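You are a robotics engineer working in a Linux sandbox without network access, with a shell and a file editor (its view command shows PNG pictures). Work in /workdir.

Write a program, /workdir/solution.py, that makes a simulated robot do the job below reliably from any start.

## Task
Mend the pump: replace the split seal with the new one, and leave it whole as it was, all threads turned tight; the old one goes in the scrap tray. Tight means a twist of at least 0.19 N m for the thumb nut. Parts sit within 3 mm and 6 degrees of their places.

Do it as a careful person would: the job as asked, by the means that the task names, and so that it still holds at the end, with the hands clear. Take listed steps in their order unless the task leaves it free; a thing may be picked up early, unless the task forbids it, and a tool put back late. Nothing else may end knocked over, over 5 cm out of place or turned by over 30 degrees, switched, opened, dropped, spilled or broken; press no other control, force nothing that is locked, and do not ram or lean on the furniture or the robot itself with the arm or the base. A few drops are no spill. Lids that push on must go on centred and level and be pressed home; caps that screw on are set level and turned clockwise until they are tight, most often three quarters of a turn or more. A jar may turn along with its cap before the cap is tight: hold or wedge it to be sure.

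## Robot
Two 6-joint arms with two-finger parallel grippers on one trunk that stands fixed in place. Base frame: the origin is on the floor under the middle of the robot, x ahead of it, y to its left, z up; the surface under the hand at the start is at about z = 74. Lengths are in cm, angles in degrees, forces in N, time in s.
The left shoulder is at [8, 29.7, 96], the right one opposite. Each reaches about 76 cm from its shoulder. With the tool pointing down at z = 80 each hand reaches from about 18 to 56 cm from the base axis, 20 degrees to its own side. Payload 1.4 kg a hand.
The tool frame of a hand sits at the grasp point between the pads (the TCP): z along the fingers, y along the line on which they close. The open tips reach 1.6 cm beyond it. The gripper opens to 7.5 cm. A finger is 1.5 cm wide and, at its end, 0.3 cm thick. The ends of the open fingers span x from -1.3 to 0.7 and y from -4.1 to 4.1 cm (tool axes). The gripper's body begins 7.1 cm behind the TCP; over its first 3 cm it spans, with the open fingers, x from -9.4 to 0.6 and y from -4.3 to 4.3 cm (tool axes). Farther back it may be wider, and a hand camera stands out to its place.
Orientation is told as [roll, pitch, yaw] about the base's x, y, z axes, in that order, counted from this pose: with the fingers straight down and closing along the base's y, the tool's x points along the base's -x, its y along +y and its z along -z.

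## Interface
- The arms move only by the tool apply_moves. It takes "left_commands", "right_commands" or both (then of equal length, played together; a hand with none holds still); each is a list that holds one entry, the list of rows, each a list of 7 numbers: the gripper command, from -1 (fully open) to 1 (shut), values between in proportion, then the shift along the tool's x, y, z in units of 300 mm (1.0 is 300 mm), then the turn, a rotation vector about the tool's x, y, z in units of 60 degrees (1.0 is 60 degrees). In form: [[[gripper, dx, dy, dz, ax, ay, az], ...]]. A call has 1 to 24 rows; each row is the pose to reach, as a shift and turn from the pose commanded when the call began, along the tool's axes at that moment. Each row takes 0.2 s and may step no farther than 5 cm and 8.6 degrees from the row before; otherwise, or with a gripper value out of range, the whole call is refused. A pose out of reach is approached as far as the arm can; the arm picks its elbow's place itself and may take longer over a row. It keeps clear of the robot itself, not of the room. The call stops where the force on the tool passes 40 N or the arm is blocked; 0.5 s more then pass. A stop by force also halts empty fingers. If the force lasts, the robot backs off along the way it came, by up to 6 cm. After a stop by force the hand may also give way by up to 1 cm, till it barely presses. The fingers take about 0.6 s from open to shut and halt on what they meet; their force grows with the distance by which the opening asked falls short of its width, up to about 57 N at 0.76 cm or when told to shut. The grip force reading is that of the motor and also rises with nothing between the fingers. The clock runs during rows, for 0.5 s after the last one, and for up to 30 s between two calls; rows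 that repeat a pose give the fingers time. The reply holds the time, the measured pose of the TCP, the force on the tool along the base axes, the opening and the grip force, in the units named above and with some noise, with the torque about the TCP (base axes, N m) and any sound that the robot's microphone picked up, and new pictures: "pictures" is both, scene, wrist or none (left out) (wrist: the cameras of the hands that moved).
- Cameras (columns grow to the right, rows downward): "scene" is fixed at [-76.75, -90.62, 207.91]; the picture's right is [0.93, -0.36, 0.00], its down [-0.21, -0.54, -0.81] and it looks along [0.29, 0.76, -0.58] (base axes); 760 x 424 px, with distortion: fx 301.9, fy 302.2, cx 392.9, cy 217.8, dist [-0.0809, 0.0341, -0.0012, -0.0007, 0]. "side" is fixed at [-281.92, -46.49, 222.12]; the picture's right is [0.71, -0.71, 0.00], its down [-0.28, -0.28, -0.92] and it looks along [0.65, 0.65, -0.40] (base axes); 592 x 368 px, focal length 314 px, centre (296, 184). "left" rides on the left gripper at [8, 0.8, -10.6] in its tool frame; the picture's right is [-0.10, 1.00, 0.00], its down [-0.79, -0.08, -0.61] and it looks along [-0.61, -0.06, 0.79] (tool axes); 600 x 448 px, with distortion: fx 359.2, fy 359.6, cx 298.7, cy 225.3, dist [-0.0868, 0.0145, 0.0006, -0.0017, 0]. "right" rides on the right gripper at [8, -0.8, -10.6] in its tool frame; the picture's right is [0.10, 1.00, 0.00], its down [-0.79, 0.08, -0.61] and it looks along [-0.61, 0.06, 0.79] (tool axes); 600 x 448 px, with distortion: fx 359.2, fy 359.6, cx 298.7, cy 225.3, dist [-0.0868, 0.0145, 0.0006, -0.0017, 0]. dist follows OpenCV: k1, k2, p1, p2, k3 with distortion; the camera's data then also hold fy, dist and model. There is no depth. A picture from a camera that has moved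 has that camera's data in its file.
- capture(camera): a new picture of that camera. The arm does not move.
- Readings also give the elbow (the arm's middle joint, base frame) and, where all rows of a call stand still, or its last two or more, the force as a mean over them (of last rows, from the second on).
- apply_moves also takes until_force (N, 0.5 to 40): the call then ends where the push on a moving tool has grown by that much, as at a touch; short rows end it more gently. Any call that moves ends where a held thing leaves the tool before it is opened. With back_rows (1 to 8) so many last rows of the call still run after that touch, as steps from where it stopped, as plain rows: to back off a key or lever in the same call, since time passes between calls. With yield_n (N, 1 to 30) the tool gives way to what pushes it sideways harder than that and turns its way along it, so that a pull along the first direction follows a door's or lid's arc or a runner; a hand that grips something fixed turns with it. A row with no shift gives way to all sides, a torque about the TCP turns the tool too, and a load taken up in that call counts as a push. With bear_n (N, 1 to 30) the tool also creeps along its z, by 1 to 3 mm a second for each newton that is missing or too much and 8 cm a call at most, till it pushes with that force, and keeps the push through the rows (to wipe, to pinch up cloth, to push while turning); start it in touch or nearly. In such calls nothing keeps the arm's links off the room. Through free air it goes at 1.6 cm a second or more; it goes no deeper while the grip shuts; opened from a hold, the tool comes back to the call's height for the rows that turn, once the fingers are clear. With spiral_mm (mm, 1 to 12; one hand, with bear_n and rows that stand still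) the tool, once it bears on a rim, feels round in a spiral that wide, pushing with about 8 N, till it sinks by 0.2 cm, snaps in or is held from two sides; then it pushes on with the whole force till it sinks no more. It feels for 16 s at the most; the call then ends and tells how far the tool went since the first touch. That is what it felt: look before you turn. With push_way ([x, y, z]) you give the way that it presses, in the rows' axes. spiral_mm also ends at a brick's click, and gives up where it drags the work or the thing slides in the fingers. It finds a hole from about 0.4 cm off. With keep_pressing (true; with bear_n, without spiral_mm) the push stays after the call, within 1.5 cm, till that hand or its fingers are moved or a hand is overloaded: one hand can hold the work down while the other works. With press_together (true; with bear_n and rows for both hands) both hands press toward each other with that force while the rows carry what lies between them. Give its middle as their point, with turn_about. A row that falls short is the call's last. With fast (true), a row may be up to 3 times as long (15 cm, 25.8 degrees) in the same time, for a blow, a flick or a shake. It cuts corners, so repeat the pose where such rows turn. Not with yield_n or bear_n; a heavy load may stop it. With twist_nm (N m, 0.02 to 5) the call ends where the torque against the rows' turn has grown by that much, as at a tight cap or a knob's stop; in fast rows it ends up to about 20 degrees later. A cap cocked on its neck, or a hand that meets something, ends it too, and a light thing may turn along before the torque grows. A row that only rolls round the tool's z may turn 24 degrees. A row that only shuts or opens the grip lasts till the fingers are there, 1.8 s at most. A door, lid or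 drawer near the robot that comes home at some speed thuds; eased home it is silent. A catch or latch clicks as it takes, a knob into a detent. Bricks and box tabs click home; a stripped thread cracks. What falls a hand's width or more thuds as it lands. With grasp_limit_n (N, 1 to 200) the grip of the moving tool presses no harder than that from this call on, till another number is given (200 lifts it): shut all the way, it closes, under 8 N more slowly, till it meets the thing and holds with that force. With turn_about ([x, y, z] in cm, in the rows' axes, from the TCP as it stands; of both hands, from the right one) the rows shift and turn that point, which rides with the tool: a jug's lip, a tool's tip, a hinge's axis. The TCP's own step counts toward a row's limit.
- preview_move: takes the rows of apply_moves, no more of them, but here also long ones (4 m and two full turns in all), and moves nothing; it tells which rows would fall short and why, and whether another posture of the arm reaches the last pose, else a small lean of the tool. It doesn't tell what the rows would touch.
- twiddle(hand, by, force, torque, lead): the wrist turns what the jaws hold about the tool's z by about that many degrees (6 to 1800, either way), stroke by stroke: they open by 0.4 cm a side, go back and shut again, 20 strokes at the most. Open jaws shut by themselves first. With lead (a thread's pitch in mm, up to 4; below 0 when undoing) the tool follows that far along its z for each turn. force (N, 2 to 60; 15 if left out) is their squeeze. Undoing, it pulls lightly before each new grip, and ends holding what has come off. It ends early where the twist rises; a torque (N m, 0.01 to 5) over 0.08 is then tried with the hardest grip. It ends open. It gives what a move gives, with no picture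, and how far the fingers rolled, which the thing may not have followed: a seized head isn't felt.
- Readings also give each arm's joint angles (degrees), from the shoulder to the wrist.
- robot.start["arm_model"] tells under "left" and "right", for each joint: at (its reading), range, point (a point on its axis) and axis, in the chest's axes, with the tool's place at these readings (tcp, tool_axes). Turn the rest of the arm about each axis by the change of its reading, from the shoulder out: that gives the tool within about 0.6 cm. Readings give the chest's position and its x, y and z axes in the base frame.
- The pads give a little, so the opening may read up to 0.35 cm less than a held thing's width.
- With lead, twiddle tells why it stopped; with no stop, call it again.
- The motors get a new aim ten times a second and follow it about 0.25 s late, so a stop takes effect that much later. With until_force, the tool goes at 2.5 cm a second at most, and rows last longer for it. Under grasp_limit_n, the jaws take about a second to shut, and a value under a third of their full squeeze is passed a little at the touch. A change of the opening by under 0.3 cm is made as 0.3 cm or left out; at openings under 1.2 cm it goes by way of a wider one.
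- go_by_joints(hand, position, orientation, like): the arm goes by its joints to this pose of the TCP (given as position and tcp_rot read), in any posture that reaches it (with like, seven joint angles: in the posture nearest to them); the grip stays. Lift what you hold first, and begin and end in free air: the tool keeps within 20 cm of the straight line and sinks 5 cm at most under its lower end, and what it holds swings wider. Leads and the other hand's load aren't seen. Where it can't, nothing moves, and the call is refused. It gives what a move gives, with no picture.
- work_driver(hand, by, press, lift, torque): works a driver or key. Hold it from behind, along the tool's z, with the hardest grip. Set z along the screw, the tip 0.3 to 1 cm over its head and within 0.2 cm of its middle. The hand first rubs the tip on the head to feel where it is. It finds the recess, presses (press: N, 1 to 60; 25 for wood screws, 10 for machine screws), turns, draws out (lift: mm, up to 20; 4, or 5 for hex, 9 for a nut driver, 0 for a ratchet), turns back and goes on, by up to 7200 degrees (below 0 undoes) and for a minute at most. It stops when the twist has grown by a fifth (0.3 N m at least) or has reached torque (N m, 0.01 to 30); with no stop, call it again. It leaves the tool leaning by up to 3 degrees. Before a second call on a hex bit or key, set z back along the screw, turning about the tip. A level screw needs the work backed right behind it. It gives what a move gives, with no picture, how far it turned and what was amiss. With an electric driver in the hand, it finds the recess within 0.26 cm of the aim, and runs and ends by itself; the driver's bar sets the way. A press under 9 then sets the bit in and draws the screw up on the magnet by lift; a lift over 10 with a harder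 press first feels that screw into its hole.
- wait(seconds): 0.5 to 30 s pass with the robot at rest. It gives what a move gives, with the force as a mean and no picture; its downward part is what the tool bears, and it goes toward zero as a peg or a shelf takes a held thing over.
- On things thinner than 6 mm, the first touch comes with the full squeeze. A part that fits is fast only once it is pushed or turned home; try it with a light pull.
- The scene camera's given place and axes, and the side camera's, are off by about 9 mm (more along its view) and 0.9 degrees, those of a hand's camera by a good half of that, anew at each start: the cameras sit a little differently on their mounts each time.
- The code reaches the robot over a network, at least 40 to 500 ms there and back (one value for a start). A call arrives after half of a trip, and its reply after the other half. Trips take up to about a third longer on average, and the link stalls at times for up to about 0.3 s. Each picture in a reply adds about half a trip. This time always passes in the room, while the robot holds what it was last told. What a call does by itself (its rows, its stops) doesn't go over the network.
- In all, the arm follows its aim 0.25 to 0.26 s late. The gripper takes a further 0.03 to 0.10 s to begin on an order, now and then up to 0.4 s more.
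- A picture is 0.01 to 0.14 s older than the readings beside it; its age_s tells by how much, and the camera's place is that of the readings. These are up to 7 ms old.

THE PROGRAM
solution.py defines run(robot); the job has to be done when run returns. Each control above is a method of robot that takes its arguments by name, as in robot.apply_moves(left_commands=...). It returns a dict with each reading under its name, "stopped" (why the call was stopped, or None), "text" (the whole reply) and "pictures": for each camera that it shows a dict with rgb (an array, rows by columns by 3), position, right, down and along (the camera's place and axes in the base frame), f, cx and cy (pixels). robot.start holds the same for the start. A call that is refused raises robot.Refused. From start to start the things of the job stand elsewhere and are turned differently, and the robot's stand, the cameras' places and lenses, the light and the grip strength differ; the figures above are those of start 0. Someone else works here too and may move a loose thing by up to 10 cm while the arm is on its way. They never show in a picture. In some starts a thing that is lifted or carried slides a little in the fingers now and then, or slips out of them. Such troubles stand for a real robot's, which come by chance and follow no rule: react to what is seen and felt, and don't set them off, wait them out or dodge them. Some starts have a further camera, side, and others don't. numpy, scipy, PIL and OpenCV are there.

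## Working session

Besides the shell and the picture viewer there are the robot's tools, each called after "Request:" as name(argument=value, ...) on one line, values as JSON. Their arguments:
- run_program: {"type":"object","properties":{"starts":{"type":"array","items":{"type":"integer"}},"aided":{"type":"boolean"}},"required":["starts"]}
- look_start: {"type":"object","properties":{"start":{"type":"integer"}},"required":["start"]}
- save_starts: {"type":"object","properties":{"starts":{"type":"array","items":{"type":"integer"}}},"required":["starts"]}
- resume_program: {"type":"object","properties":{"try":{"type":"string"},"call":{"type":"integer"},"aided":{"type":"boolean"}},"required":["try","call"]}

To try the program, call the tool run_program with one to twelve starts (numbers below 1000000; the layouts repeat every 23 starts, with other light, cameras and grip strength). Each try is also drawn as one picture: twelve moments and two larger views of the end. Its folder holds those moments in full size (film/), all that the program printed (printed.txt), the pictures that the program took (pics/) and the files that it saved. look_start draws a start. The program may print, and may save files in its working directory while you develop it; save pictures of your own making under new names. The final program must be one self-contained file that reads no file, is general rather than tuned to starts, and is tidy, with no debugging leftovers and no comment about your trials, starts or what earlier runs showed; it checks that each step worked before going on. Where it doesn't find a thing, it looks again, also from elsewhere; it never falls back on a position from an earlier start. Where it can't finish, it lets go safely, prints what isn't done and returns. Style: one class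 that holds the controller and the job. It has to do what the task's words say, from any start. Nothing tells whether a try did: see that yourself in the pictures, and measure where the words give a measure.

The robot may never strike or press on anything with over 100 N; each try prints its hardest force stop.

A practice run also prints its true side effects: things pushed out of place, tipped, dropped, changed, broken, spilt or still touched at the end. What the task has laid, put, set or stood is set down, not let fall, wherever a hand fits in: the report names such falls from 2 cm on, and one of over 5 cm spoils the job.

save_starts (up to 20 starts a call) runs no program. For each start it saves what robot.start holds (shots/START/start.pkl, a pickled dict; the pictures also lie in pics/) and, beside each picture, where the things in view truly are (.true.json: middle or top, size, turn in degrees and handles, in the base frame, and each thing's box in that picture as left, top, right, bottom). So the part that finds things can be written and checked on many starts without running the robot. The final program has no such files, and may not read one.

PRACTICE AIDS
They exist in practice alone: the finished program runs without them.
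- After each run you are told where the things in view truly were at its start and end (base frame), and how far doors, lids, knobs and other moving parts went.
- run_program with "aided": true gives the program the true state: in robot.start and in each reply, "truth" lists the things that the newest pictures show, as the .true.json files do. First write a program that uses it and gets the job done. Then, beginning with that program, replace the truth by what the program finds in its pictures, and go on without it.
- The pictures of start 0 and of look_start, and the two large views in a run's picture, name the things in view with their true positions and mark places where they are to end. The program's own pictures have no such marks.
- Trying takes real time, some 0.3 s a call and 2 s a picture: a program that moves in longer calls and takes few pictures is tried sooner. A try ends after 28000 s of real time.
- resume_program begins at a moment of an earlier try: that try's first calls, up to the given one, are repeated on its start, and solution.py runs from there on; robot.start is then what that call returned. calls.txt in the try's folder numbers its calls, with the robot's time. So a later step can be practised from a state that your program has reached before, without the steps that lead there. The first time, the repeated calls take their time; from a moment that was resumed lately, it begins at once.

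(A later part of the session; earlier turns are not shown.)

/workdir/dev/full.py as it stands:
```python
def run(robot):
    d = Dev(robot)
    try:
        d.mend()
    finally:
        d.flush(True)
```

```bash
cd /workdir && wc -l dev/p1_geom.py dev/p2_ctl.py dev/p3_job.py dev/p9_dev.py dev/full.py && cat dev/p1_geom.py
```

```text
  493 dev/p1_geom.py
  453 dev/p2_ctl.py
  566 dev/p3_job.py
   91 dev/p9_dev.py
    6 dev/full.py
 1609 total
"""Replaces the split seal of a dosing pump.

Lengths are in cm and angles in degrees. Poses are 4x4 matrices, and unless said otherwise they are
given in the bench frame: its origin lies on the service board under the pump's axis, z points up, y runs
along the yoke and x away from the robot.
"""
from contextlib import suppress
from types import SimpleNamespace as Record

import cv2
import numpy as np
from numpy.linalg import inv, norm
from scipy.linalg import block_diag
from scipy.spatial.transform import Rotation


# ---------------------------------------------------------------- poses

def frame(position=(0, 0, 0), axes=None):
    pose = np.eye(4)
    pose[:3, 3] = position
    if axes is not None:
        pose[:3, :3] = axes
    return pose


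def rot(vector):
    return Rotation.from_rotvec(vector, degrees=True).as_matrix()


def attitude(yaw, tilt, roll=0.0):
    """Tool axes with the fingers raised from straight down by tilt, toward the heading yaw."""
    return Rotation.from_euler('xyz', [roll, -tilt, yaw], degrees=True).as_matrix() @ np.diag([-1.0, 1.0, -1.0])


def carry(pose, points):
    return np.asarray(points) @ pose[:3, :3].T + pose[:3, 3]


def nudged(pose, step):
    """The pose shifted by step[:3] and turned about its own origin by step[3:]."""
    return frame(pose[:3, 3] + step[:3], rot(step[3:]) @ pose[:3, :3])


def gap(to, start):
    """The step that nudges start onto to."""
    turn = Rotation.from_matrix(to[:3, :3] @ start[:3, :3].T).as_rotvec(degrees=True)
    return np.r_[to[:3, 3] - start[:3, 3], turn]


def heading(pose):
    return np.degrees(np.arctan2(-pose[1, 0], -pose[0, 0]))


def between(start, end, share):
    """A tool pose on the way from start to end; the hand turns by the front, as its wrist requires."""
    turn = np.r_[end[:3, 3] - start[:3, 3], 0, 0, heading(end) - heading(start)]
    rest = gap(nudged(end, -turn), start)
    return nudged(nudged(start, share * rest), share * turn)


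def raised(pose, height):
    return frame((0, 0, height)) @ pose


def spread(*sigmas):
    return np.diag(np.square(sigmas).astype(float))


def lever(offset, axes=np.eye(3)):
    """The matrix that makes of a step in given axes about one point the step about a point offset from it."""
    matrix = np.eye(6)
    matrix[:3, 3:] = np.radians(np.cross(np.eye(3), offset)).T
    return matrix @ np.kron(np.eye(2), axes)


def lean(pose):
    return np.degrees(np.arccos(min(pose[2, 2], 1)))


def yaw_of(pose):
    """How far a part that looks the same from both ends is turned."""
    return (np.degrees(np.arctan2(pose[1, 0], pose[0, 0])) + 90) % 180 - 90


def ahead(yaw):
    return rot((0, 0, yaw))[:, 0]


# ---------------------------------------------------------------- arm kinematics

JOINTS = [0, 1, 3, 4, 5, 6]
STIFFNESS = np.array([1.4, 1.4, 1.4, 0.175, 0.175, 0.175])  # N m a degree


def forward(chain, angles):
    """The tool's pose and its Jacobian (cm and degrees a degree), in the base frame."""
    moved, axes, points = np.eye(4), [], []
    for axis, point, turn in zip(chain.axes, chain.points, Rotation.from_rotvec(
            chain.axes * (angles - chain.at)[:, None], degrees=True).as_matrix()):
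        axes.append(moved[:3, :3] @ axis)
        points.append(carry(moved, point))
        moved = moved @ frame(point - turn @ point, turn)
    tool = moved @ chain.tool
    return tool, np.c_[np.radians(np.cross(axes, tool[:3, 3] - points)), axes].T


def dead_band(chain, angles):
    """How far each joint's command has to lead before it moves; the shoulder's grows with the arm's reach."""
    tool, _ = forward(chain, angles)
    reach = norm((carry(tool, (-4, 0, -14)) - chain.points[0])[:2])
    return np.array([0.22, max(0.35, 0.027 * reach - 0.25), 0.58, 0.6, 0.55, 0.4])


def inverse(chain, pose, seed, margin=0.0):
    """The joint angles that come nearest to a pose in the base frame, and the step by which they miss it."""
    def assess(angles):
        tool, jacobian = forward(chain, angles)
        return angles, gap(pose, tool) * weight, jacobian * weight[:, None]

    low, high = chain.range[:, 0] + margin, chain.range[:, 1] - margin
    weight, damping = np.array([1, 1, 1, 0.1, 0.1, 0.1]), 1e-4
    angles, miss, jacobian = assess(np.clip(seed, low, high))
    for _ in range(40):
        if norm(miss) < 0.002 or damping > 1:
            break
        pull = jacobian.T @ miss
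        usable = jacobian * np.where(pull < 0, angles > low, angles < high)
        step = np.linalg.solve(usable.T @ usable + damping * np.eye(6), usable.T @ miss)
        trial = assess(np.clip(angles + step * 20 / max(20, np.abs(step).max()), low, high))
        if norm(trial[1]) < norm(miss) - 1e-4:
            (angles, miss, jacobian), damping = trial, max(damping / 4, 1e-5)
        else:
            damping *= 10
    return angles, miss / weight


# ---------------------------------------------------------------- shapes

def prism(radius, low, high, half=(0, 0), hole=0.0, at=None, rims=(0, 1), bevel=0.0):
    """An upright cylinder or, with half, a box whose corners are rounded; rims lists the ends that show."""
    return Record(radius=radius, ends=(low, high), half=np.array(half, float), hole=hole,
                  at=np.eye(4) if at is None else at, rims=rims, bevel=bevel)


def segment(start, end):
    """Edge samples along a line. A sample is a row of six: a point and the edge's direction there."""
    start, way = np.array(start, float), np.subtract(end, start)
    count = max(2, round(norm(way) / 0.25))
    return np.c_[start + (np.arange(count)[:, None] + 0.5) / count * way, np.tile(way / norm(way), (count, 1))]


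def polyline(points):
    return np.vstack([segment(a, b) for a, b in zip(points, points[1:])])


def contour(radius, height, half=(0, 0)):
    """Edge samples anticlockwise round a circle or a rounded box."""
    count = 4 * max(2, round(radius * 8))
    angle = (np.arange(count) + 0.5) * 2 * np.pi / count
    (hx, hy), cos, sin = half, np.cos(angle), np.sin(angle)
    edges = [np.c_[radius * cos + np.sign(cos) * hx, radius * sin + np.sign(sin) * hy,
                   np.full(count, height), -sin, cos, np.zeros(count)][:count if radius > 0.3 else 0]]
    for side in (-1, 1) if hy else ():
        x, y = side * (hx + radius), side * (hy + radius)
        edges += [segment((x, -side * hy, height), (x, side * hy, height)),
                  segment((side * hx, y, height), (-side * hx, y, height))]
    return np.vstack(edges)


def silhouette(edges, solid, eye, facing):
    """Moves the samples of a contour to where a bevelled wall stands out; it faces outward (1) or inward (-1)."""
    (low, high), bevel = solid.ends, solid.bevel
    normals, toward = facing * np.c_[edges[:, 4], -edges[:, 3]], eye - edges[:, :3]
    corner = np.digitize(np.degrees(np.arctan2(toward[:, 2], (toward[:, :2] * normals).sum(1))), (45, 90, 135))
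    places = edges[:, :2] - normals * np.array([bevel, 0, 0, bevel])[corner, None]
    edges = np.c_[places, np.array([low, low + bevel, high - bevel, high])[corner], edges[:, 3:]]
    return edges[np.isin(corner // 2, solid.rims)]


def outline(solid, eye):
    """The edge samples of a prism seen from eye: its rims and the two sides of its silhouette."""
    eye, (hx, hy), radius, top = carry(inv(solid.at), eye), solid.half, solid.radius, solid.ends[1]
    if solid.bevel:
        edges = [silhouette(contour(radius, top, solid.half), solid, eye, 1),
                 silhouette(contour(solid.hole, top), solid, eye, -1)]
    else:
        edges = [contour(radius, solid.ends[k], solid.half) for k in solid.rims] + [contour(solid.hole, top)]
    eye = eye[:2]
    corners = np.array([(hx, hy), (hx, -hy), (-hx, hy), (-hx, -hy)]) - eye
    distance = np.maximum(norm(corners, axis=1), radius + 0.01)
    for side in (-1, 1) if solid.ends[1] - solid.ends[0] > 0.2 else ():
        bearing = np.arctan2(corners[:, 1], corners[:, 0]) + side * np.arcsin(radius / distance)
        k = np.argmax(side * np.sin(bearing - np.arctan2(-eye[1], -eye[0])))
        x, y = eye + np.sqrt(distance[k] ** 2 - radius ** 2) * np.array([np.cos(bearing[k]), np.sin(bearing[k])])
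        edges.append(segment((x, y, solid.ends[0] + solid.bevel), (x, y, top - solid.bevel)))
    return carry_edges(solid.at, np.vstack(edges))


def carry_edges(pose, edges):
    return np.c_[carry(pose, edges[:, :3]), edges[:, 3:] @ pose[:3, :3].T]


def placed(shape, pose):
    return [Record(**{**vars(solid), 'at': pose @ solid.at}) for solid in shape]


def hidden(points, eye, solid):
    """Which of the points the prism hides from eye."""
    into = inv(solid.at)
    start = carry(into, points)
    ray = carry(into, eye) - start + 1e-9
    half = solid.half + solid.radius * (0.7 if solid.half[1] else 1) - 0.02
    a, b = (np.r_[-half, solid.ends[0] + 0.02] - start) / ray, (np.r_[half, solid.ends[1] - 0.02] - start) / ray
    enter, leave = np.maximum(np.minimum(a, b).max(1), 0), np.minimum(np.maximum(a, b).min(1), 1)

    def off_axis(share):
        return norm(start[:, :2] + share[:, None] * ray[:, :2], axis=1)

    blocked = (enter < leave) & (np.maximum(off_axis(enter), off_axis(leave)) > solid.hole + solid.bevel + 0.02)
    if solid.half[1]:
        return blocked
    nearest = -(start[:, :2] * ray[:, :2]).sum(1) / (ray[:, :2] ** 2).sum(1)
    return blocked & (off_axis(np.clip(nearest, enter, np.maximum(enter, leave))) < solid.radius - solid.bevel - 0.02)


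def seen_edges(shape, eye, others=()):
    edges = np.vstack([outline(solid, eye) for solid in shape])
    for solid in [*shape, *others]:
        edges = edges[~hidden(edges[:, :3], eye, solid)]
    return edges


STUD_Y, STUD_TOP = 4.5, 14.0
BLOCK = [prism(0.1, 0.3, 3.18, (3.46, 5.56)), prism(1.75, 3.2, 5.0, rims=(1,), bevel=0.15),
         prism(0.01, -0.03, 0.0, (1.0, 3.0), at=frame((-3.61, 0, 1.7), rot((0, -90, 0))), rims=(1,))]
for _side in (-1, 1):
    _port = frame((0, 0, 1.75), rot((-90 * _side, 0, 0)))
    BLOCK += [prism(0.39, 3.2, STUD_TOP, at=frame((0, _side * STUD_Y, 0)), bevel=0.13),
              prism(0.58, 5.7, 7.45, at=_port, rims=()), prism(1.22, 7.45, 7.78, at=_port)]
SEAL = [prism(2.6, 0, 1.0, hole=1.8, bevel=0.1)]
YOKE = [prism(0.8, 0, 1.0, (0.9, 5.1), bevel=0.08), prism(1.15, 0.99, 1.0, rims=(1,)),
        *(prism(0.43, 0.99, 1.0, at=frame((0, y, 0)), rims=(1,)) for y in (-STUD_Y, STUD_Y))]
NUT = [prism(0.9, 0, 0.5, rims=(0,)), prism(1.35, 0.5, 1.6, bevel=0.1), prism(0.41, 1.59, 1.6, rims=(1,))]
TRAY = [prism(0.8, 0, 2.8, (4.2, 4.7))]


def barrel(piston):
    """The cylinder with its guide bush and the piston's rod, with the piston that far above its foot."""
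    return [prism(2.29, 0, 6.4), prism(2.28, 6.4, 7.4), prism(1.05, 7.4, 8.2, rims=()),
            prism(0.6, 8.2, piston + 10.4, rims=(1,), bevel=0.2)]


def footprint(shape):
    return np.vstack([carry(solid.at, contour(solid.radius, solid.ends[0], solid.half)[::3, :3]) for solid in shape])


def clearance(points, solid):
    """How near the points come to the prism when they are lowered straight from above."""
    reach = np.abs(solid.at[:3, :3]) @ np.r_[solid.half + solid.radius, np.ptp(solid.ends) / 2]
    middle = carry(solid.at, (0, 0, np.mean(solid.ends)))
    if solid.at[2, 2] > 0.9:
        aside = norm(np.maximum(np.abs(carry(inv(solid.at), points)[:, :2]) - solid.half, 0), axis=1) - solid.radius
    else:
        aside = norm(np.maximum(np.abs(points - middle)[:, :2] - reach[:2], 0), axis=1)
    return np.maximum(aside, points[:, 2] - middle[2] - reach[2]).min()


# The two edges of a finger that show against the background, in the tool frame with the jaws shut.
FINGER_INNER = np.array([(0.55, 0.02, 1.58), (-0.35, 0.02, 1.58), (-0.95, 0.02, 1.12), (-1.49, 0.03, 0.57),
                         (-2.41, 0.06, -0.55), (-3.35, 0.115, -1.66), (-4.6, 0.2, -3.0)])
FINGER_OUTER = np.array([(0.62, 0.3, 1.42), (0.62, 0.54, 0.11), (0.62, 0.72, -0.92), (0.62, 0.9, -1.47),
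                         (0.62, 1.28, -2.38), (0.62, 1.76, -3.53), (0.62, 2.18, -4.51), (0.55, 2.41, -5.04)])
FINGER_ROOT = np.array([(0.45, 2.55, -5.5), (0.5, 2.6, -7.5), (0.5, 0, -8), (-7, 0, -5.5)])


def fingers(points, width):
    return [(points + (0, width / 2, 0)) * (1, side, 1) for side in (-1, 1)]


def hand_points(width):
    """Points on the underside of the fingers, the gripper's body, the wrist and the camera."""
    rim = polyline(np.vstack([FINGER_OUTER[::-1], FINGER_INNER, [(-8.8, 0, -5.3)]]))[::2, :3] * (1, 0, 1)
    thickness = np.interp(rim[:, 2], (-5.3, -2, 0, 1.6), (2.5, 1.1, 0.55, 0.3))
    finger = np.vstack([rim + np.outer(thickness * share, (0, 1, 0)) for share in (0, 0.5, 1)])
    body = [(x, y, -6.3) for x in np.linspace(-9.4, 0.6, 9) for y in np.linspace(-4.3, 4.3, 8)]
    camera = [(x, y, -10.6 + 0.77 * (x - 8)) for x in np.linspace(6, 10, 5) for y in np.linspace(-3, 3, 6)]
    strut = segment((0.6, 0, -10), (6, 0, -11))[::4, :3]
    return np.vstack([*fingers(finger, width), body, camera, strut, contour(5, -14)[::6, :3] - (4.4, 0, 0)])


# ---------------------------------------------------------------- pictures

# Hue, its tolerance and the least saturation, on OpenCV's scales.
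COLOURS = {'orange': (15, 10, 80), 'blue': (109, 10, 165), 'red': (177, 8, 120)}


def picture_pose(picture):
    axes = Rotation.from_matrix(np.c_[picture['right'], picture['down'], picture['along']])
    return frame(picture['position'], axes.as_matrix())


def make_view(picture):
    """A picture with its lens and its colour gradients; free marks the pixels that may be used."""
    smooth = cv2.GaussianBlur(24 * np.sqrt(picture['rgb'].astype(np.float32) + 20), (0, 0), 0.9)
    free = np.zeros(smooth.shape[:2], np.float32)
    free[3:-3, 3:-3] = 1
    return Record(rgb=picture['rgb'], focal=np.array([picture['f'], picture.get('fy', picture['f'])]),
                  centre=np.array([picture['cx'], picture['cy']]), dist=picture.get('dist', np.zeros(5)), free=free,
                  du=cv2.Sobel(smooth, -1, 1, 0) / 8, dv=cv2.Sobel(smooth, -1, 0, 1) / 8)


def project(view, points):
    """Pixels of points given in the camera's frame."""
    x, y = np.moveaxis(np.clip(points[..., :2] / np.maximum(points[..., 2:], 0.5), -1.4, 1.4), -1, 0)
    k1, k2, p1, p2, k3 = view.dist
    r = x * x + y * y
    gain = 1 + r * (k1 + r * (k2 + r * k3))
    bent = [x * gain + 2 * p1 * x * y + p2 * (r + 2 * x * x), y * gain + p1 * (r + 2 * y * y) + 2 * p2 * x * y]
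    return np.stack(bent, -1) * view.focal + view.centre


def sample(image, pixels):
    pixels = pixels.astype(np.float32)
    return cv2.remap(image, pixels[..., 0], pixels[..., 1], cv2.INTER_LINEAR)


def project_edges(view, pose, edges):
    """The pixels of edge samples and the edges' normals there."""
    pixels = project(view, carry(pose, edges[:, :3]))
    along = project(view, carry(pose, edges[:, :3] + 0.01 * edges[:, 3:])) - pixels
    return pixels, along[:, ::-1] * (-1, 1) / (norm(along, axis=1)[:, None] + 1e-9)


def edge_strength(view, pixels, normals):
    """The contrast across each edge (rows) at each of the pixels tried for it (columns)."""
    du, dv = sample(view.du, pixels), sample(view.dv, pixels)
    nu, nv = normals.astype(np.float32).T[:, :, None, None]
    return np.sqrt(np.maximum(((du * nu + dv * nv) ** 2 - 2 * (du * nv - dv * nu) ** 2).mean(-1), 0))


def match_edges(view, pixels, normals, blur):
    """For each sample the offset along its normal to the edges nearby, its weight, and how well it matches."""
    steps = np.arange(-3 * blur - 1, 3 * blur + 1.01, 0.5)
    strength = edge_strength(view, pixels[:, None] + steps[:, None] * normals[:, None], normals)
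    before, here, after = strength[:, :-2], strength[:, 1:-1], strength[:, 2:]
    peak = (here > before) & (here >= after)
    offset = steps[1:-1] + peak * 0.25 * (before - after) / np.minimum(before - 2 * here + after, -1e-6)
    votes = peak * here ** 2 / (here ** 2 + 16) * np.exp(-0.5 * (offset / blur) ** 2)
    total = votes.sum(1)
    weight = np.minimum(total, 1) * total / (total + 0.15)
    return (votes * offset).sum(1) / (total + 1e-9), weight, votes.max(1)


def scan_edges(view, pose, edges, reach):
    """A square of shifts up to reach pixels, and for each how well the shifted edges match the picture."""
    steps = np.arange(-reach, reach + 1, 1.5)
    shifts = np.stack(np.meshgrid(steps, steps), -1).reshape(-1, 2)
    pixels, normals = project_edges(view, pose, edges[::1 + len(edges) // 400])
    strength = edge_strength(view, pixels[:, None] + shifts, normals) ** 2
    return shifts, cv2.GaussianBlur((strength / (strength + 25)).mean(0).reshape(len(steps), -1), (0, 0), 0.8)


def unmasked(view, pose, edges):
    if not len(edges):
        return edges
    return edges[sample(view.free, project(view, carry(pose, edges[None, :, :3])))[0] > 0.99]


def fit_edges(view, edges_from, place, prior, tries=3):
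    """Fits a model to a picture.

    place(step) is the model's pose in the camera's frame, for a step of six with the covariance prior, and
    edges_from(eye) gives its edge samples. Returns the step, its covariance and the share of edges found.
    """
    def linearise(step):
        pose = place(step)
        edges = unmasked(view, pose, edges_from(inv(pose)[:3, 3]))
        if len(edges) < 12:
            return edges, None
        pixels = project(view, carry(pose, edges[:, :3]))
        moved = [project(view, carry(place(step + 0.01 * unit), edges[:, :3])) for unit in np.eye(6)]
        return edges, 100 * (np.stack(moved, -1) - pixels[..., None])

    def refine(step):
        for blur in (3.0, 2.0, 1.4, 1.0):
            if blur > 1.2 * reach and blur > 1.5:
                continue
            edges, flow = linearise(step)
            if flow is None:
                return nothing
            for _ in range(3):
                pixels, normals = project_edges(view, place(step), edges)
                offset, weight, quality = match_edges(view, pixels, normals, blur)
                slope = np.einsum('ij,ijk->ik', normals, flow)
                weight = weight / (blur ** 2 * (1 + len(edges) / 150))
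                cov = inv(slope.T @ (slope * weight[:, None]) + stiffness)
                step = step + cov @ (slope.T @ (weight * offset) - stiffness @ step)
        merit = quality.mean() - 0.15 * (step @ stiffness @ step) / np.sqrt(len(edges))
        return Record(step=step, cov=cov, quality=quality.mean(), merit=merit, count=len(edges))

    stiffness, nothing = inv(prior), Record(step=np.zeros(6), cov=prior, quality=0.0, merit=-1.0, count=0)
    edges, flow = linearise(np.zeros(6))
    if flow is None:
        return nothing
    flow = flow.mean(0)
    scatter = flow @ prior @ flow.T + 0.5 * np.eye(2)
    reach = min(np.sqrt(scatter.diagonal().max()), 16)
    shifts, score = scan_edges(view, place(np.zeros(6)), edges, 3 * reach)
    score -= 0.003 * np.einsum('ij,jk,ik->i', shifts, inv(scatter), shifts).reshape(score.shape)
    peaks = np.flatnonzero(score >= cv2.dilate(score, np.ones((3, 3))))
    starts = shifts[peaks[np.argsort(-score.ravel()[peaks])[:tries]]] @ (prior @ flow.T @ inv(scatter)).T
    return max(map(refine, [np.zeros(6), *starts]), key=lambda fit: fit.merit)


def fit_mount(view, mount, width):
    """The camera's true pose in the tool frame, from the fingers that it shows, and the share of edges found."""
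    edges = np.vstack([polyline(line) for edge in (FINGER_INNER, FINGER_OUTER) for line in fingers(edge, width)])
    fits = []
    for depth in (0, -0.6, 0.6, -1.2, 1.2):
        guess = mount @ frame((0, 0, depth))
        fit = fit_edges(view, lambda eye: edges, lambda step: inv(nudged(guess, step)), spread(*[0.45] * 6))
        fits.append((nudged(guess, fit.step), fit.quality))
    return max(fits, key=lambda fit: fit[1])


def mask_hand(view, mount, width):
    hand = np.zeros(view.free.shape, np.uint8)
    for finger in fingers(np.vstack([FINGER_INNER[::-1], FINGER_OUTER, FINGER_ROOT]), width):
        cv2.fillPoly(hand, [project(view, carry(inv(mount), finger)).round().astype(np.int32)], 1)
    body = project(view, carry(inv(mount), [(0.7, y, -6.2) for y in (-8, -4, 0, 4, 8)]))
    cv2.fillPoly(hand, [np.vstack([body, body[::-1] + (0, 999)]).round().astype(np.int32)], 1)
    view.free[cv2.dilate(hand, np.ones((9, 9), np.uint8)) > 0] = 0


def rays(view, pixels):
    """Directions in the camera's frame for pixels."""
    flat = cv2.undistortPoints(np.reshape((pixels - view.centre) / view.focal, (-1, 1, 2)), np.eye(3), view.dist)
    return np.c_[flat[:, 0], np.ones(len(flat))]


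def on_level(view, pixels, height):
    """Where the rays through pixels meet a level plane."""
    ways = rays(view, pixels) @ view.pose[:3, :3].T
    return view.pose[:3, 3] + ways * ((height - view.pose[2, 3]) / np.minimum(ways[:, 2:], -0.05))


def colour_mask(view, colour):
    hue, saturation, value = cv2.split(cv2.cvtColor(cv2.GaussianBlur(view.rgb, (0, 0), 1), cv2.COLOR_RGB2HSV))
    middle, width, least = COLOURS[colour]
    return (np.abs((hue.astype(int) - middle + 90) % 180 - 90) <= width) & (saturation >= least) & (value > 35)


def blobs(view, colour, least=20):
    """The pixels of each patch of a colour."""
    count, labels = cv2.connectedComponents((colour_mask(view, colour) & (view.free > 0)).astype(np.uint8))
    sizes = np.bincount(labels.ravel(), minlength=count)
    return [np.argwhere(labels == k)[:, ::-1].astype(float) for k in range(1, count) if sizes[k] >= least]


def colour_share(view, colour, points):
    """The share of the points that show a colour, of those that the hand leaves free."""
    pixels = project(view, carry(inv(view.pose), points))[None]
    free = sample(view.free, pixels) > 0.99
    return (sample(colour_mask(view, colour).astype(np.float32), pixels) * free).sum() / max(free.sum(), 1)


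def places_by_colour(view, colour, height, yaws):
    """Poses on the board for a thing that has a colour at some height."""
    poses = []
    for patch in sorted(blobs(view, colour), key=len)[-4:]:
        points = on_level(view, patch, height)
        poses += [frame((points.min(0) + points.max(0)) / 2 * (1, 1, 0), rot((0, 0, yaw))) for yaw in yaws]
    return poses


def places_by_edges(view, shape, yaws, others):
    """The few poses on the board, near the camera, at which a shape's edges match best."""
    eye, scored = view.pose[:3, 3], []
    for x, y in np.mgrid[-18:19:3, -36:37:3].reshape(2, -1).T:
        foot = carry(inv(view.pose), (x, y, 0))
        if norm(eye[:2] - (x, y)) > 40 or norm(foot[:2]) > foot[2]:
            continue
        for yaw in yaws:
            pose = frame((x, y, 0), rot((0, 0, yaw)))
            seen = inv(view.pose) @ pose
            edges = seen_edges(shape, carry(inv(pose), eye), placed(others, inv(pose)))
            free = unmasked(view, seen, edges)
            if len(free) > max(25, 0.6 * len(edges)):
                shifts, score = scan_edges(view, seen, free, 1.6 * view.focal[0] / foot[2])
                pose[:3, 3] = on_level(view, project(view, foot) + shifts[score.argmax()], 0)[0]
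                scored.append((score.max(), pose))
    return [pose for _, pose in sorted(scored, key=lambda entry: -entry[0])[:8]]
```

```bash
cd /workdir && cat dev/p2_ctl.py
```

```text
# ---------------------------------------------------------------- the job

WORKPLACE = (41.0, 12.0, 74.8)  # where the search for the pump begins, at the height of the board
BOARD = np.array([16.0, 34.0])  # from the pump to the board's edges; the leaflet rises behind the far one
OPEN = 7.5
PITCH, THREAD = 0.125, 0.75  # a nut's rise in one turn, and until it is free
TIGHT = 0.38  # N m as read, of which about 0.05 is the wrist's friction
PISTON_HOME, HANGING = 0.8, 2.6  # the piston above the cylinder's foot, at rest and when it carries the cylinder
SPIGOT_TOP, ROD_TOP = 5.0, 15.4
TILT = 20  # of the fingers from the vertical, so that the gripper's body clears the pump
SEAL_HOLD = 4.85  # the opening that holds a seal and leaves it nearly round
SEAL_TILT, SEAL_GRIP = 22.5, (0, -0.55, 4.3)  # with these the hand passes both studs
PAD = np.array([-0.1, 0, 0.95])  # the middle of the pads' ends, in the tool frame
ELBOW_UP = np.array([0, 30, 90, 50, 90, 0.0])


class Setback(Exception):
    """A step went wrong in a way that another attempt may mend."""


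def make_part(name, shape, seat=(0, 0, 0), width=0.0, pad=0.0, spot=(0, 0), weight=0.0, colour=None, place='pump'):
    """A part that is width wide where the pads take it, pad above its foot, and is laid aside near spot.

    Its place is 'pump' (seated), 'loose' (on the pump, not seated), 'hand', 'board', 'tray' or None (unknown).
    """
    return Record(name=name, shape=shape, seat=frame(seat), pose=frame(seat), width=width, pad=pad, spot=spot,
                  weight=weight, colour=colour, place=place)


def waypoint(angles, opening=None, push=0.0):
    """Joint angles, the jaws' opening, and an upward force through the pads (N)."""
    return Record(angles=angles, opening=opening, push=push)


def grasp_at(point, yaw, tilt=TILT):
    return frame(point, attitude(yaw, tilt)) @ frame(-PAD)


class PumpMender:
    """Drives the arms, keeps track of where the hands and the parts are, and mends the pump."""

    def __init__(self, robot):
        self.robot, self.readings = robot, robot.start
        self.arms = {name: self.make_arm(name) for name in ('left', 'right')}
        self.arm = self.arms['right']
        self.bench = frame(WORKPLACE)
        self.nuts = [make_part(f'{name} nut', NUT, (0, side * STUD_Y, 12.6), 2.6, 1.1, (-9, 24 + 3 * side))
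                     for name, side in (('left', 1), ('right', -1))]
        self.yoke = make_part('yoke', YOKE, (0, 0, 11.6), 3.3, 1.0, (1, 17), 0.4)
        self.barrel = make_part('cylinder', barrel(PISTON_HOME), (0, 0, 4.2), 1.2, 9.3 + PISTON_HOME, (-8, 13), 2.8)
        self.old_seal = make_part('old seal', SEAL, (0, 0, 3.2), 5.1, 0.95, (-10, -8), colour='orange')
        self.new_seal = make_part('new seal', SEAL, (0, 0, 3.2), 5.1, 0.95, (-2, -14), colour='blue', place=None)
        self.tray = make_part('scrap tray', TRAY, colour='red', place=None)
        self.parts = [*self.nuts, self.yoke, self.barrel, self.old_seal, self.new_seal, self.tray]

    def make_arm(self, name):
        model, chest = self.readings['arm_model'][name], np.array(self.readings['chest position'])
        axes = np.array(model['axis'])[JOINTS]
        tool = frame(chest + model['tcp'], Rotation.from_matrix(np.transpose(model['tool_axes'])).as_matrix())
        chain = Record(at=np.array(model['at'])[JOINTS], range=np.array(model['range'])[JOINTS], tool=tool,
                       points=chest + np.array(model['point'])[JOINTS], axes=axes / norm(axes, axis=1)[:, None])
        chain.range[2, 0] = 20  # the elbow is kept bent
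        arm = Record(name=name, chain=chain, angles=chain.at, load=np.zeros(6), doubt=np.full(6, 0.2), travel=0.0,
                     sightings=[], opening=OPEN, held=None, grip=None, match=0.0, burden=0.0)
        self.update(arm)
        arm.command = arm.angles
        arm.given_mount = arm.mount = inv(arm.read) @ picture_pose(self.readings['pictures'][name])
        return arm

    # ------------------------------------------------------------ where the hand is

    def update(self, arm, read=None):
        """Takes in the newest readings of an arm."""
        if read is None:
            roll, pitch, yaw = self.readings[f'{arm.name}_tcp_rot']
            read = frame(self.readings[f'{arm.name}_position'], attitude(yaw, -pitch, roll))
        angles, _ = inverse(arm.chain, read, np.array(self.readings[f'{arm.name}_joint angles'])[JOINTS], -20)
        arm.travel += norm(angles - arm.angles)
        arm.read, arm.angles, arm.width = read, angles, self.readings[f'{arm.name}_gripper_width']

    def error_sources(self, arm, angles):
        """How each lasting error (bench, joint zeros, camera mount) at its usual size shifts the tool."""
        tool, jacobian = forward(arm.chain, angles)
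        return np.hstack([lever(tool[:3, 3] - WORKPLACE) * (1, 1, 0.5, 0.2, 0.2, 2),
                          jacobian * (0.5, 0.7, 0.7, 2, 2, 2), 0.4 * lever((0, 0, 0), tool[:3, :3])[:, 3:]])

    def error(self, arm, angles):
        """The step from the read to the true tool pose and its covariance, in the base frame.

        It is a regression on the sightings of the pump, in which near postures and recent ones count most.
        """
        known = sorted(arm.sightings, key=lambda s: norm(s.angles - angles) + 0.01 * (arm.travel - s.travel))[:14]
        postures = np.array([angles, *(s.angles for s in known)])
        travels = np.array([arm.travel + norm(angles - arm.angles), *(s.travel for s in known)])
        sources = np.vstack([self.error_sources(arm, angles), *(s.sources for s in known)])
        near = np.exp(-0.5 * (norm(postures[:, None] - postures, axis=2) / 25) ** 2)
        recent = np.exp(-np.abs(travels[:, None] - travels) / 8)
        cov = (sources @ sources.T + np.kron(near, spread(0.12, 0.12, 0.12, 0.35, 0.35, 0.35))
               + np.kron(recent, spread(0.05, 0.05, 0.05, 0.15, 0.15, 0.15)))
        if not known:
            return np.zeros(6), cov
        gain = np.linalg.solve(cov[6:, 6:] + block_diag(*(s.noise for s in known)), cov[6:, :6]).T
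        return gain @ np.concatenate([s.step for s in known]), cov[:6, :6] - gain @ cov[6:, :6]

    def tool(self):
        """The true pose of the working hand."""
        return inv(self.bench) @ nudged(self.arm.read, self.error(self.arm, self.arm.angles)[0])

    def pad(self):
        return carry(self.tool(), PAD)

    def held_pose(self):
        return self.tool() @ self.arm.grip

    def aim(self, goal, exact=True):
        """The joint angles that have to be read for the hand to truly be at goal."""
        arm, goal = self.arm, self.bench @ goal
        angles, _ = inverse(arm.chain, goal, ELBOW_UP, 1.5)
        angles, miss = inverse(arm.chain, nudged(goal, -self.error(arm, angles)[0]), angles, 1.5)
        if norm(miss[:3]) > 0.6 and exact or norm(miss[:3]) > 3 or norm(miss[3:]) > (8 if exact else 25):
            raise Setback('a pose is out of reach')
        return angles

    def reaches(self, goal, arm=None):
        arm, goal = arm or self.arm, self.bench @ goal
        angles, miss = inverse(arm.chain, goal, ELBOW_UP, 5)
        if norm(miss) < 10:
            angles, miss = inverse(arm.chain, nudged(goal, -self.error(arm, angles)[0]), angles, 5)
        return norm(miss) < 0.1 and angles[2] > 28

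    def bearing(self, point, arm=None):
        """The heading from an arm's shoulder to a point."""
        x, y = point[:2] - carry(inv(self.bench), (arm or self.arm).chain.points[0])[:2]
        return np.degrees(np.arctan2(y, x))

    # ------------------------------------------------------------ moving

    def follow(self, path, touching=False, **options):
        """Plays a path of waypoints with the working arm.

        A joint stays put until its command is a dead band away from it, so the command leads each joint by
        that much the way it is to go. The joints are springs, so a push is made by leading them further.
        """
        arm, longest = self.arm, (14, 25) if options.get('fast') else (4.8, 8.4)
        target = arm.angles + arm.load
        lead, run, rows = np.zeros(6), np.zeros(6), []
        last = start = forward(arm.chain, arm.command)[0]
        for point in path:
            tool, jacobian = forward(arm.chain, point.angles)
            rise = (lever(tool[:3, :3] @ PAD) @ jacobian)[2]
            arm.load = np.degrees(rise) / 100 * (point.push + arm.burden) / STIFFNESS
            change, target = point.angles + arm.load - target, point.angles + arm.load
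            run = np.where(np.abs(change) > 0.02, np.where(run * change > 0, run, 0) + change, run)
            lead = np.clip(lead + 14 * change, -1, 1)
            arm.command = np.clip(target + lead * dead_band(arm.chain, point.angles), *arm.chain.range.T)
            arm.opening = arm.opening if point.opening is None else point.opening
            step = gap(forward(arm.chain, arm.command)[0], last)
            count = 1 + int(max(norm(step[:3]) / longest[0], norm(step[3:]) / longest[1]))
            for _ in range(count):
                last = nudged(last, step / count)
                rows.append((last, arm.opening))
        before = arm.angles
        for first in range(0, len(rows), 24):
            shifts = [(gap(inv(start) @ pose, np.eye(4)), opening) for pose, opening in rows[first:first + 24]]
            self.send([[1 - 2 * opening / OPEN, *(shift / (30, 30, 30, 60, 60, 60)).round(6).tolist()]
                       for shift, opening in shifts], options)
            start = rows[first:first + 24][-1][0]
        arm.doubt = arm.doubt + 3e-4 * norm(arm.angles - before)
        if not touching:
            self.learn_sag(run)

    def send(self, rows, options):
        """Makes one call. An early end of it, or jaws that have shut on nothing, is a setback."""
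        arm = self.arm
        try:
            self.readings = self.robot.apply_moves(**{f'{arm.name}_commands': [rows]}, pictures='none', **options)
            reason = self.readings['stopped'] or 'out of reach' in self.readings['text'] and 'a pose was out of reach'
        except self.robot.Refused as refusal:
            reason = f'a move was refused: {refusal}'
        self.update(arm)
        if reason:
            arm.command, arm.load, arm.doubt = arm.angles, np.zeros(6), np.ones(6)
        if arm.held and arm.width < arm.held.width - 0.8:
            self.lose_held()
        if reason:
            raise Setback(reason)

    def lose_held(self):
        arm, part = self.arm, self.arm.held
        part.pose, part.place, arm.held, arm.burden = self.held_pose(), None, None, 0.0
        raise Setback(f'the {part.name} slipped out of the fingers')

    def learn_sag(self, run):
        """In free air a joint that has just run far lies a dead band behind its command; the rest is sag."""
        arm = self.arm
        band, sliding = dead_band(arm.chain, arm.angles), np.abs(run) > 1
        slack, gain = arm.command - arm.load - arm.angles, sliding * arm.doubt / (arm.doubt + 0.04)
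        slack = slack - gain * (slack - np.sign(run) * band)
        arm.command = arm.angles + arm.load + np.clip(slack, -band - 0.5, band + 0.5)
        arm.doubt = (1 - gain) * arm.doubt

    def move(self, *goals, pace=3.0, touching=False, **how):
        """Goes through the goals in straight lines, by pace cm a row; all but the last may be missed a little."""
        chain, path, angles = self.arm.chain, [], self.arm.angles
        for goal in goals:
            last, end = forward(chain, angles)[0], forward(chain, self.aim(goal, goal is goals[-1]))[0]
            step = 2 * gap(between(last, end, 0.5), last)
            count = 1 + int(max(norm(step[:3]) / pace, norm(step[3:]) / min(7, 5 * pace)))
            for k in range(1, count + 1):
                angles, _ = inverse(chain, between(last, end, k / count), angles, 1.5)
                path.append(waypoint(angles, **how))
        self.follow(path + path[-1:], touching)

    def rise(self, height, pace=1.5, touching=False):
        """Lifts the hand straight up, or as nearly as it reaches."""
        angles = self.aim(raised(self.tool(), height), False)
        read = forward(self.arm.chain, angles)[0]
        self.move(inv(self.bench) @ nudged(read, self.error(self.arm, angles)[0]), pace=pace, touching=touching)

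    def press(self, goal, force):
        """Pushes down on what the hand touches at goal."""
        self.follow([waypoint(self.aim(goal), push=-force)] * 3, touching=True)

    def flow(self, point):
        """How each joint shifts a point of the tool and turns the tool, for a degree."""
        tool, jacobian = forward(self.arm.chain, self.arm.angles)
        return lever((0, 0, 0), self.bench[:3, :3].T) @ lever(tool[:3, :3] @ point) @ jacobian

    def by_shoulder(self, rise, point=PAD):
        """Joint angles that raise a point of the tool. One joint alone follows a known arc, whatever its friction."""
        return self.arm.angles + np.eye(6)[1] * rise / self.flow(point)[2, 1]

    def by_wrist(self, shift, turn=0.0, point=PAD):
        """Joint angles that shift a point of the tool sideways and turn it. The wrist makes the finest steps."""
        return self.arm.angles + np.r_[0, 0, 0, np.linalg.solve(self.flow(point)[[0, 1, 5], 3:], np.r_[shift, turn])]

    def trim(self, angles):
        """Makes a fine step in free air; what the joints miss it by is put down to sag."""
        self.follow([waypoint(angles)] * 2, touching=True)
        self.arm.command = self.arm.command - np.clip(0.5 * (angles - self.arm.angles), -0.3, 0.3)

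    def set_jaws(self, opening):
        self.follow([waypoint(self.arm.angles, opening)] * 2, touching=True)

    def travel(self, goal, **how):
        """Goes to a pose over whatever stands in the way."""
        here, arm = self.tool(), self.arm
        points = hand_points(max(arm.width, how.get('opening', 0)))
        if arm.held:
            points = np.vstack([points, carry(arm.grip, footprint(arm.held.shape))])
        step = 2 * gap(between(here, goal, 0.5), here)
        if norm(step[:2]) < 1.2 and norm(step[3:]) < 8:
            return self.move(goal, pace=2, **how)
        shares = np.linspace(0, 1, 3 + int(norm(step[:2]) + norm(step[3:]) / 4))[1:-1]
        obstacles = BLOCK + self.shapes('pump', 'loose', 'board')
        top = max(here[2, 3], goal[2, 3])
        for height in [None, *np.arange(top, top + 20, 1.5)]:
            start, end = (pose if height is None else raised(pose, height - pose[2, 3]) for pose in (here, goal))
            swept = np.vstack([carry(between(start, end, share), points) for share in shares])
            if min(clearance(swept, solid) for solid in obstacles) > 1.5:
                break
        return self.move(*([] if height is None else [start, end]), goal, pace=4, **how)

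    def park(self):
        """Lifts the working hand and draws it back to its own side."""
        side = 1 if self.arm.name == 'left' else -1
        self.travel(inv(self.bench) @ frame((27, 37 * side, 99), attitude(0, 10)))

    def use(self, arm):
        if arm is not self.arm:
            self.park()
            self.arm = arm
            self.find_pump()

    # ------------------------------------------------------------ seeing

    def shapes(self, *places, but=None):
        return [solid for part in self.parts if part.place in places and part is not but
                for solid in placed(part.shape, part.pose)]

    def shape_of(self, part):
        """A part's shape; the jaws narrow a seal along its y."""
        squashed = part is self.arm.held and part.shape is SEAL and self.arm.width < 5.02
        return placed(SEAL, np.diag([1, self.arm.width / 5.2, 1, 1])) if squashed else part.shape

    def held_shape(self):
        return placed(self.shape_of(self.arm.held), self.held_pose()) if self.arm.held else []

    def others(self, part):
        """Everything that may hide a part."""
        held = [] if part is self.arm.held else self.held_shape()
        return BLOCK + self.shapes('pump', 'loose', 'board', but=part) + held

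    def snapshot(self):
        """Takes a picture. The first good one with open jaws tells where the camera sits on the hand."""
        arm = self.arm
        picture = self.robot.capture(camera=arm.name)['pictures'][arm.name]
        self.update(arm, picture_pose(picture) @ inv(arm.given_mount))
        view = make_view(picture)
        if arm.mount is arm.given_mount:
            mount, quality = fit_mount(view, arm.given_mount, arm.width)
            arm.mount = mount if quality > 0.7 else arm.mount
        mask_hand(view, arm.mount, arm.width)
        view.pose = self.tool() @ arm.mount
        return view

    def look(self, at_pump=False):
        """Takes a picture and, where it shows the pump, learns from it where the hand truly is."""
        view = self.snapshot()
        if not self.register(view) and at_pump and not self.register(view, 10):
            raise Setback('the pump is not where it was')
        return view

    def register(self, view, doubt=2):
        """Fits the pump's model to a picture and keeps the result as a sighting."""
        arm, tool = self.arm, self.bench @ self.tool()
        shape, others = BLOCK + self.shapes('pump'), self.shapes('loose', 'board') + self.held_shape()
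        prior = doubt * self.error(arm, arm.angles)[1]
        fit = fit_edges(view, lambda eye: seen_edges(shape, eye, others),
                        lambda step: inv(nudged(tool, step) @ arm.mount) @ self.bench, prior)
        if fit.count < 150 or fit.quality < (0.38 if doubt < 5 else 0.45):
            return False
        noise = inv(inv(fit.cov) - 0.99 * inv(prior))
        step = gap(nudged(tool, noise @ inv(fit.cov) @ fit.step), arm.read)
        arm.sightings.append(Record(angles=arm.angles, travel=arm.travel, step=step, noise=noise,
                                    sources=self.error_sources(arm, arm.angles)))
        view.pose = self.tool() @ arm.mount
        return True

    def fit_shape(self, view, shape, pose, prior, others=()):
        """Fits a shape near pose; the fit gets the pose found."""
        others = placed(others, inv(pose))
        fit = fit_edges(view, lambda eye: seen_edges(shape, eye, others),
                        lambda step: inv(view.pose) @ nudged(pose, step), prior)
        fit.pose = nudged(pose, fit.step)
        return fit

    def fit_part(self, view, part, pose, prior):
        return self.fit_shape(view, self.shape_of(part), pose, prior, self.others(part))

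    def look_at_held(self, at_pump=False):
        """Looks how the held part sits in the fingers and returns its pose."""
        def fit_near(grip, *sigmas):
            pose = tool @ grip
            about_pads = lever(pose[:3, 3] - carry(tool, PAD), tool[:3, :3])
            return self.fit_part(view, part, pose, about_pads @ spread(*sigmas) @ about_pads.T)

        view, arm, part = self.look(at_pump), self.arm, self.arm.held
        tool = self.tool()
        fit = fit_near(arm.grip, 0.12, 0.08, 0.12, 1.5, 2.5, 1.5)
        if fit.quality < arm.match - 0.08:
            for turn in (0, -20, 20, -40, 40) if part.shape is SEAL else (0, -15, 15):
                other = fit_near(frame(PAD, rot((0, turn, 0))) @ frame(-PAD) @ arm.grip, 0.5, 0.1, 0.5, 2, 7, 2)
                fit = other if other.quality > fit.quality + 0.06 else fit
        if part.shape is SEAL and colour_share(view, part.colour, carry(fit.pose, contour(2.2, 1)[:, :3])) < 0.4:
            self.lose_held()
        if fit.quality > 0.3:
            arm.grip, arm.match = inv(tool) @ fit.pose, (arm.match + fit.quality) / 2
        self.note('held', np.r_[gap(self.held_pose(), np.eye(4)), fit.quality])
        return self.held_pose()

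    def height_on_pump(self, part, height, doubt=0.25):
        """Looks how high a part sits on its stud or spigot, expecting it at about height."""
        guess = frame((*part.seat[:2, 3], height), part.pose[:3, :3])
        fit = self.fit_part(self.look(True), part, guess, spread(0.08, 0.08, doubt, 2, 2, 1))
        self.note(part.name, np.r_[gap(fit.pose, np.eye(4)), fit.quality])
        if fit.quality < 0.35:
            part.place = None
            raise Setback(f'the {part.name} is not seen on the pump')
        part.pose = frame((*part.seat[:2, 3], fit.pose[2, 3]))
        return fit.pose[2, 3]

    def locate(self, part, view, doubt):
        """Looks for a part on the board, about doubt from where it was."""
        fit = self.fit_part(view, part, part.pose, spread(doubt, doubt, min(doubt, 0.4), 0.7, 0.7, 10 * doubt))
        self.note('locate ' + part.name, np.r_[gap(fit.pose, np.eye(4)), fit.quality, fit.count])
        if fit.quality < 0.38 or fit.count < 25:
            part.place = None
            raise Setback(f'the {part.name} is not where it was')
        part.pose = frame(fit.pose[:3, 3], rot((0, 0, yaw_of(fit.pose))))

    def views_of(self, point):
        """Takes pictures of a point from several sides, and then of the rest of the board."""
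        rest = sorted(np.mgrid[-8:9:16, -24:25:16].reshape(2, -1).T, key=lambda other: norm(other - point[:2]))
        sides = [(point, turn) for turn in (0, -45, 45, -80)] + [(other, turn) for turn in (0, -50) for other in rest]
        for target, turn in sides:
            yaw = self.bearing(target) + turn
            poses = (grasp_at((*target[:2], 22) - back * ahead(yaw), yaw) for back in (11, 17, 23))
            pose = next(filter(self.reaches, poses), None)
            if pose is not None:
                self.travel(pose, **({} if self.arm.held else {'opening': OPEN}))
                yield self.snapshot()

    def find_pump(self):
        """Looks for the pump and, unless it stands where it stood, sets the bench frame by it."""
        known = any(arm.sightings for arm in self.arms.values())
        shape = BLOCK + self.shapes('pump')
        colour = next((part.colour for part in self.parts if part.colour and part.place == 'pump'), None)
        for count, view in enumerate(self.views_of(np.zeros(2))):
            if self.arm.mount is self.arm.given_mount and count < 3:
                continue
            if known and self.register(view, 5):
                return
            poses = places_by_colour(view, colour, 3.8, (0, -10, 10)) if colour and count < 3 else \
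                places_by_edges(view, shape, (0, -12, 12, -24, 24), [])
            fits = [self.fit_shape(view, shape, pose, spread(1, 1, 0.7, 2, 2, 3)) for pose in poses]
            best = max((fit for fit in fits if fit.count > 250), key=lambda fit: fit.quality, default=None)
            self.note('pump', np.r_[gap(best.pose, np.eye(4)), best.quality, best.count] if best else [])
            if best and best.quality > 0.48:
                shift = frame(carry(best.pose, (0, 0, 4)) * (1, 1, 0), rot((0, 0, yaw_of(best.pose))))
                self.bench = self.bench @ shift
                for part in self.parts:
                    if part.place not in ('pump', 'loose'):
                        part.pose = inv(shift) @ part.pose
                if self.register(view):
                    return
        raise Setback('the pump was not found')

    def find(self, part):
        """Looks for a part, first where it was seen last."""
        for view in self.views_of(part.pose[:2, 3]):
            self.register(view)
            if self.spot_on_board(part, view) or self.spot_on_pump(part, view):
                return
        raise Setback(f'the {part.name} was not found')

    def spot_on_board(self, part, view):
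        others = self.others(part)
        yaws = range(0, 180, 12) if part is self.yoke else (0, 30, 60, 90, 120, 150) if part is self.tray else [0]
        poses = places_by_colour(view, part.colour, part.shape[0].ends[1] / 2, yaws) if part.colour else \
            places_by_edges(view, part.shape, yaws, others)
        fits = [self.fit_part(view, part, pose, spread(0.8, 0.8, 0.5, 1, 1, 8)) for pose in poses
                if all(np.abs(pose[:2, 3]) < BOARD + 6) and min(clearance(pose[None, :3, 3], s) for s in others) > 0.8]
        best = max((fit for fit in fits if fit.count > 50), key=lambda fit: fit.quality, default=None)
        self.note('spot ' + part.name, np.r_[gap(best.pose, np.eye(4)), best.quality, best.count] if best else [])
        if best and best.quality > 0.48:
            part.pose, part.place = frame(best.pose[:3, 3], rot((0, 0, yaw_of(best.pose)))), 'board'
        return part.place is not None

    def spot_on_pump(self, part, view):
        """Looks whether a lost part has dropped onto its stud or spigot."""
        occupied = part is self.new_seal and self.old_seal.place == 'pump'
        if part is self.tray or occupied or norm(part.pose[:2, 3] - part.seat[:2, 3]) > 2:
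            return False
        fits = [self.fit_part(view, part, raised(part.seat, rise), spread(0.1, 0.1, 0.4, 3, 3, 1))
                for rise in (0, 0.8, 1.6, 2.4)]
        best = max(fits, key=lambda fit: fit.quality * (fit.count > 30))
        self.note('on pump ' + part.name, np.r_[gap(best.pose, np.eye(4)), best.quality, best.count])
        if best.quality > 0.5 and best.count > 30:
            part.pose, part.place = frame((*part.seat[:2, 3], best.pose[2, 3])), 'loose'
        return part.place is not None
```

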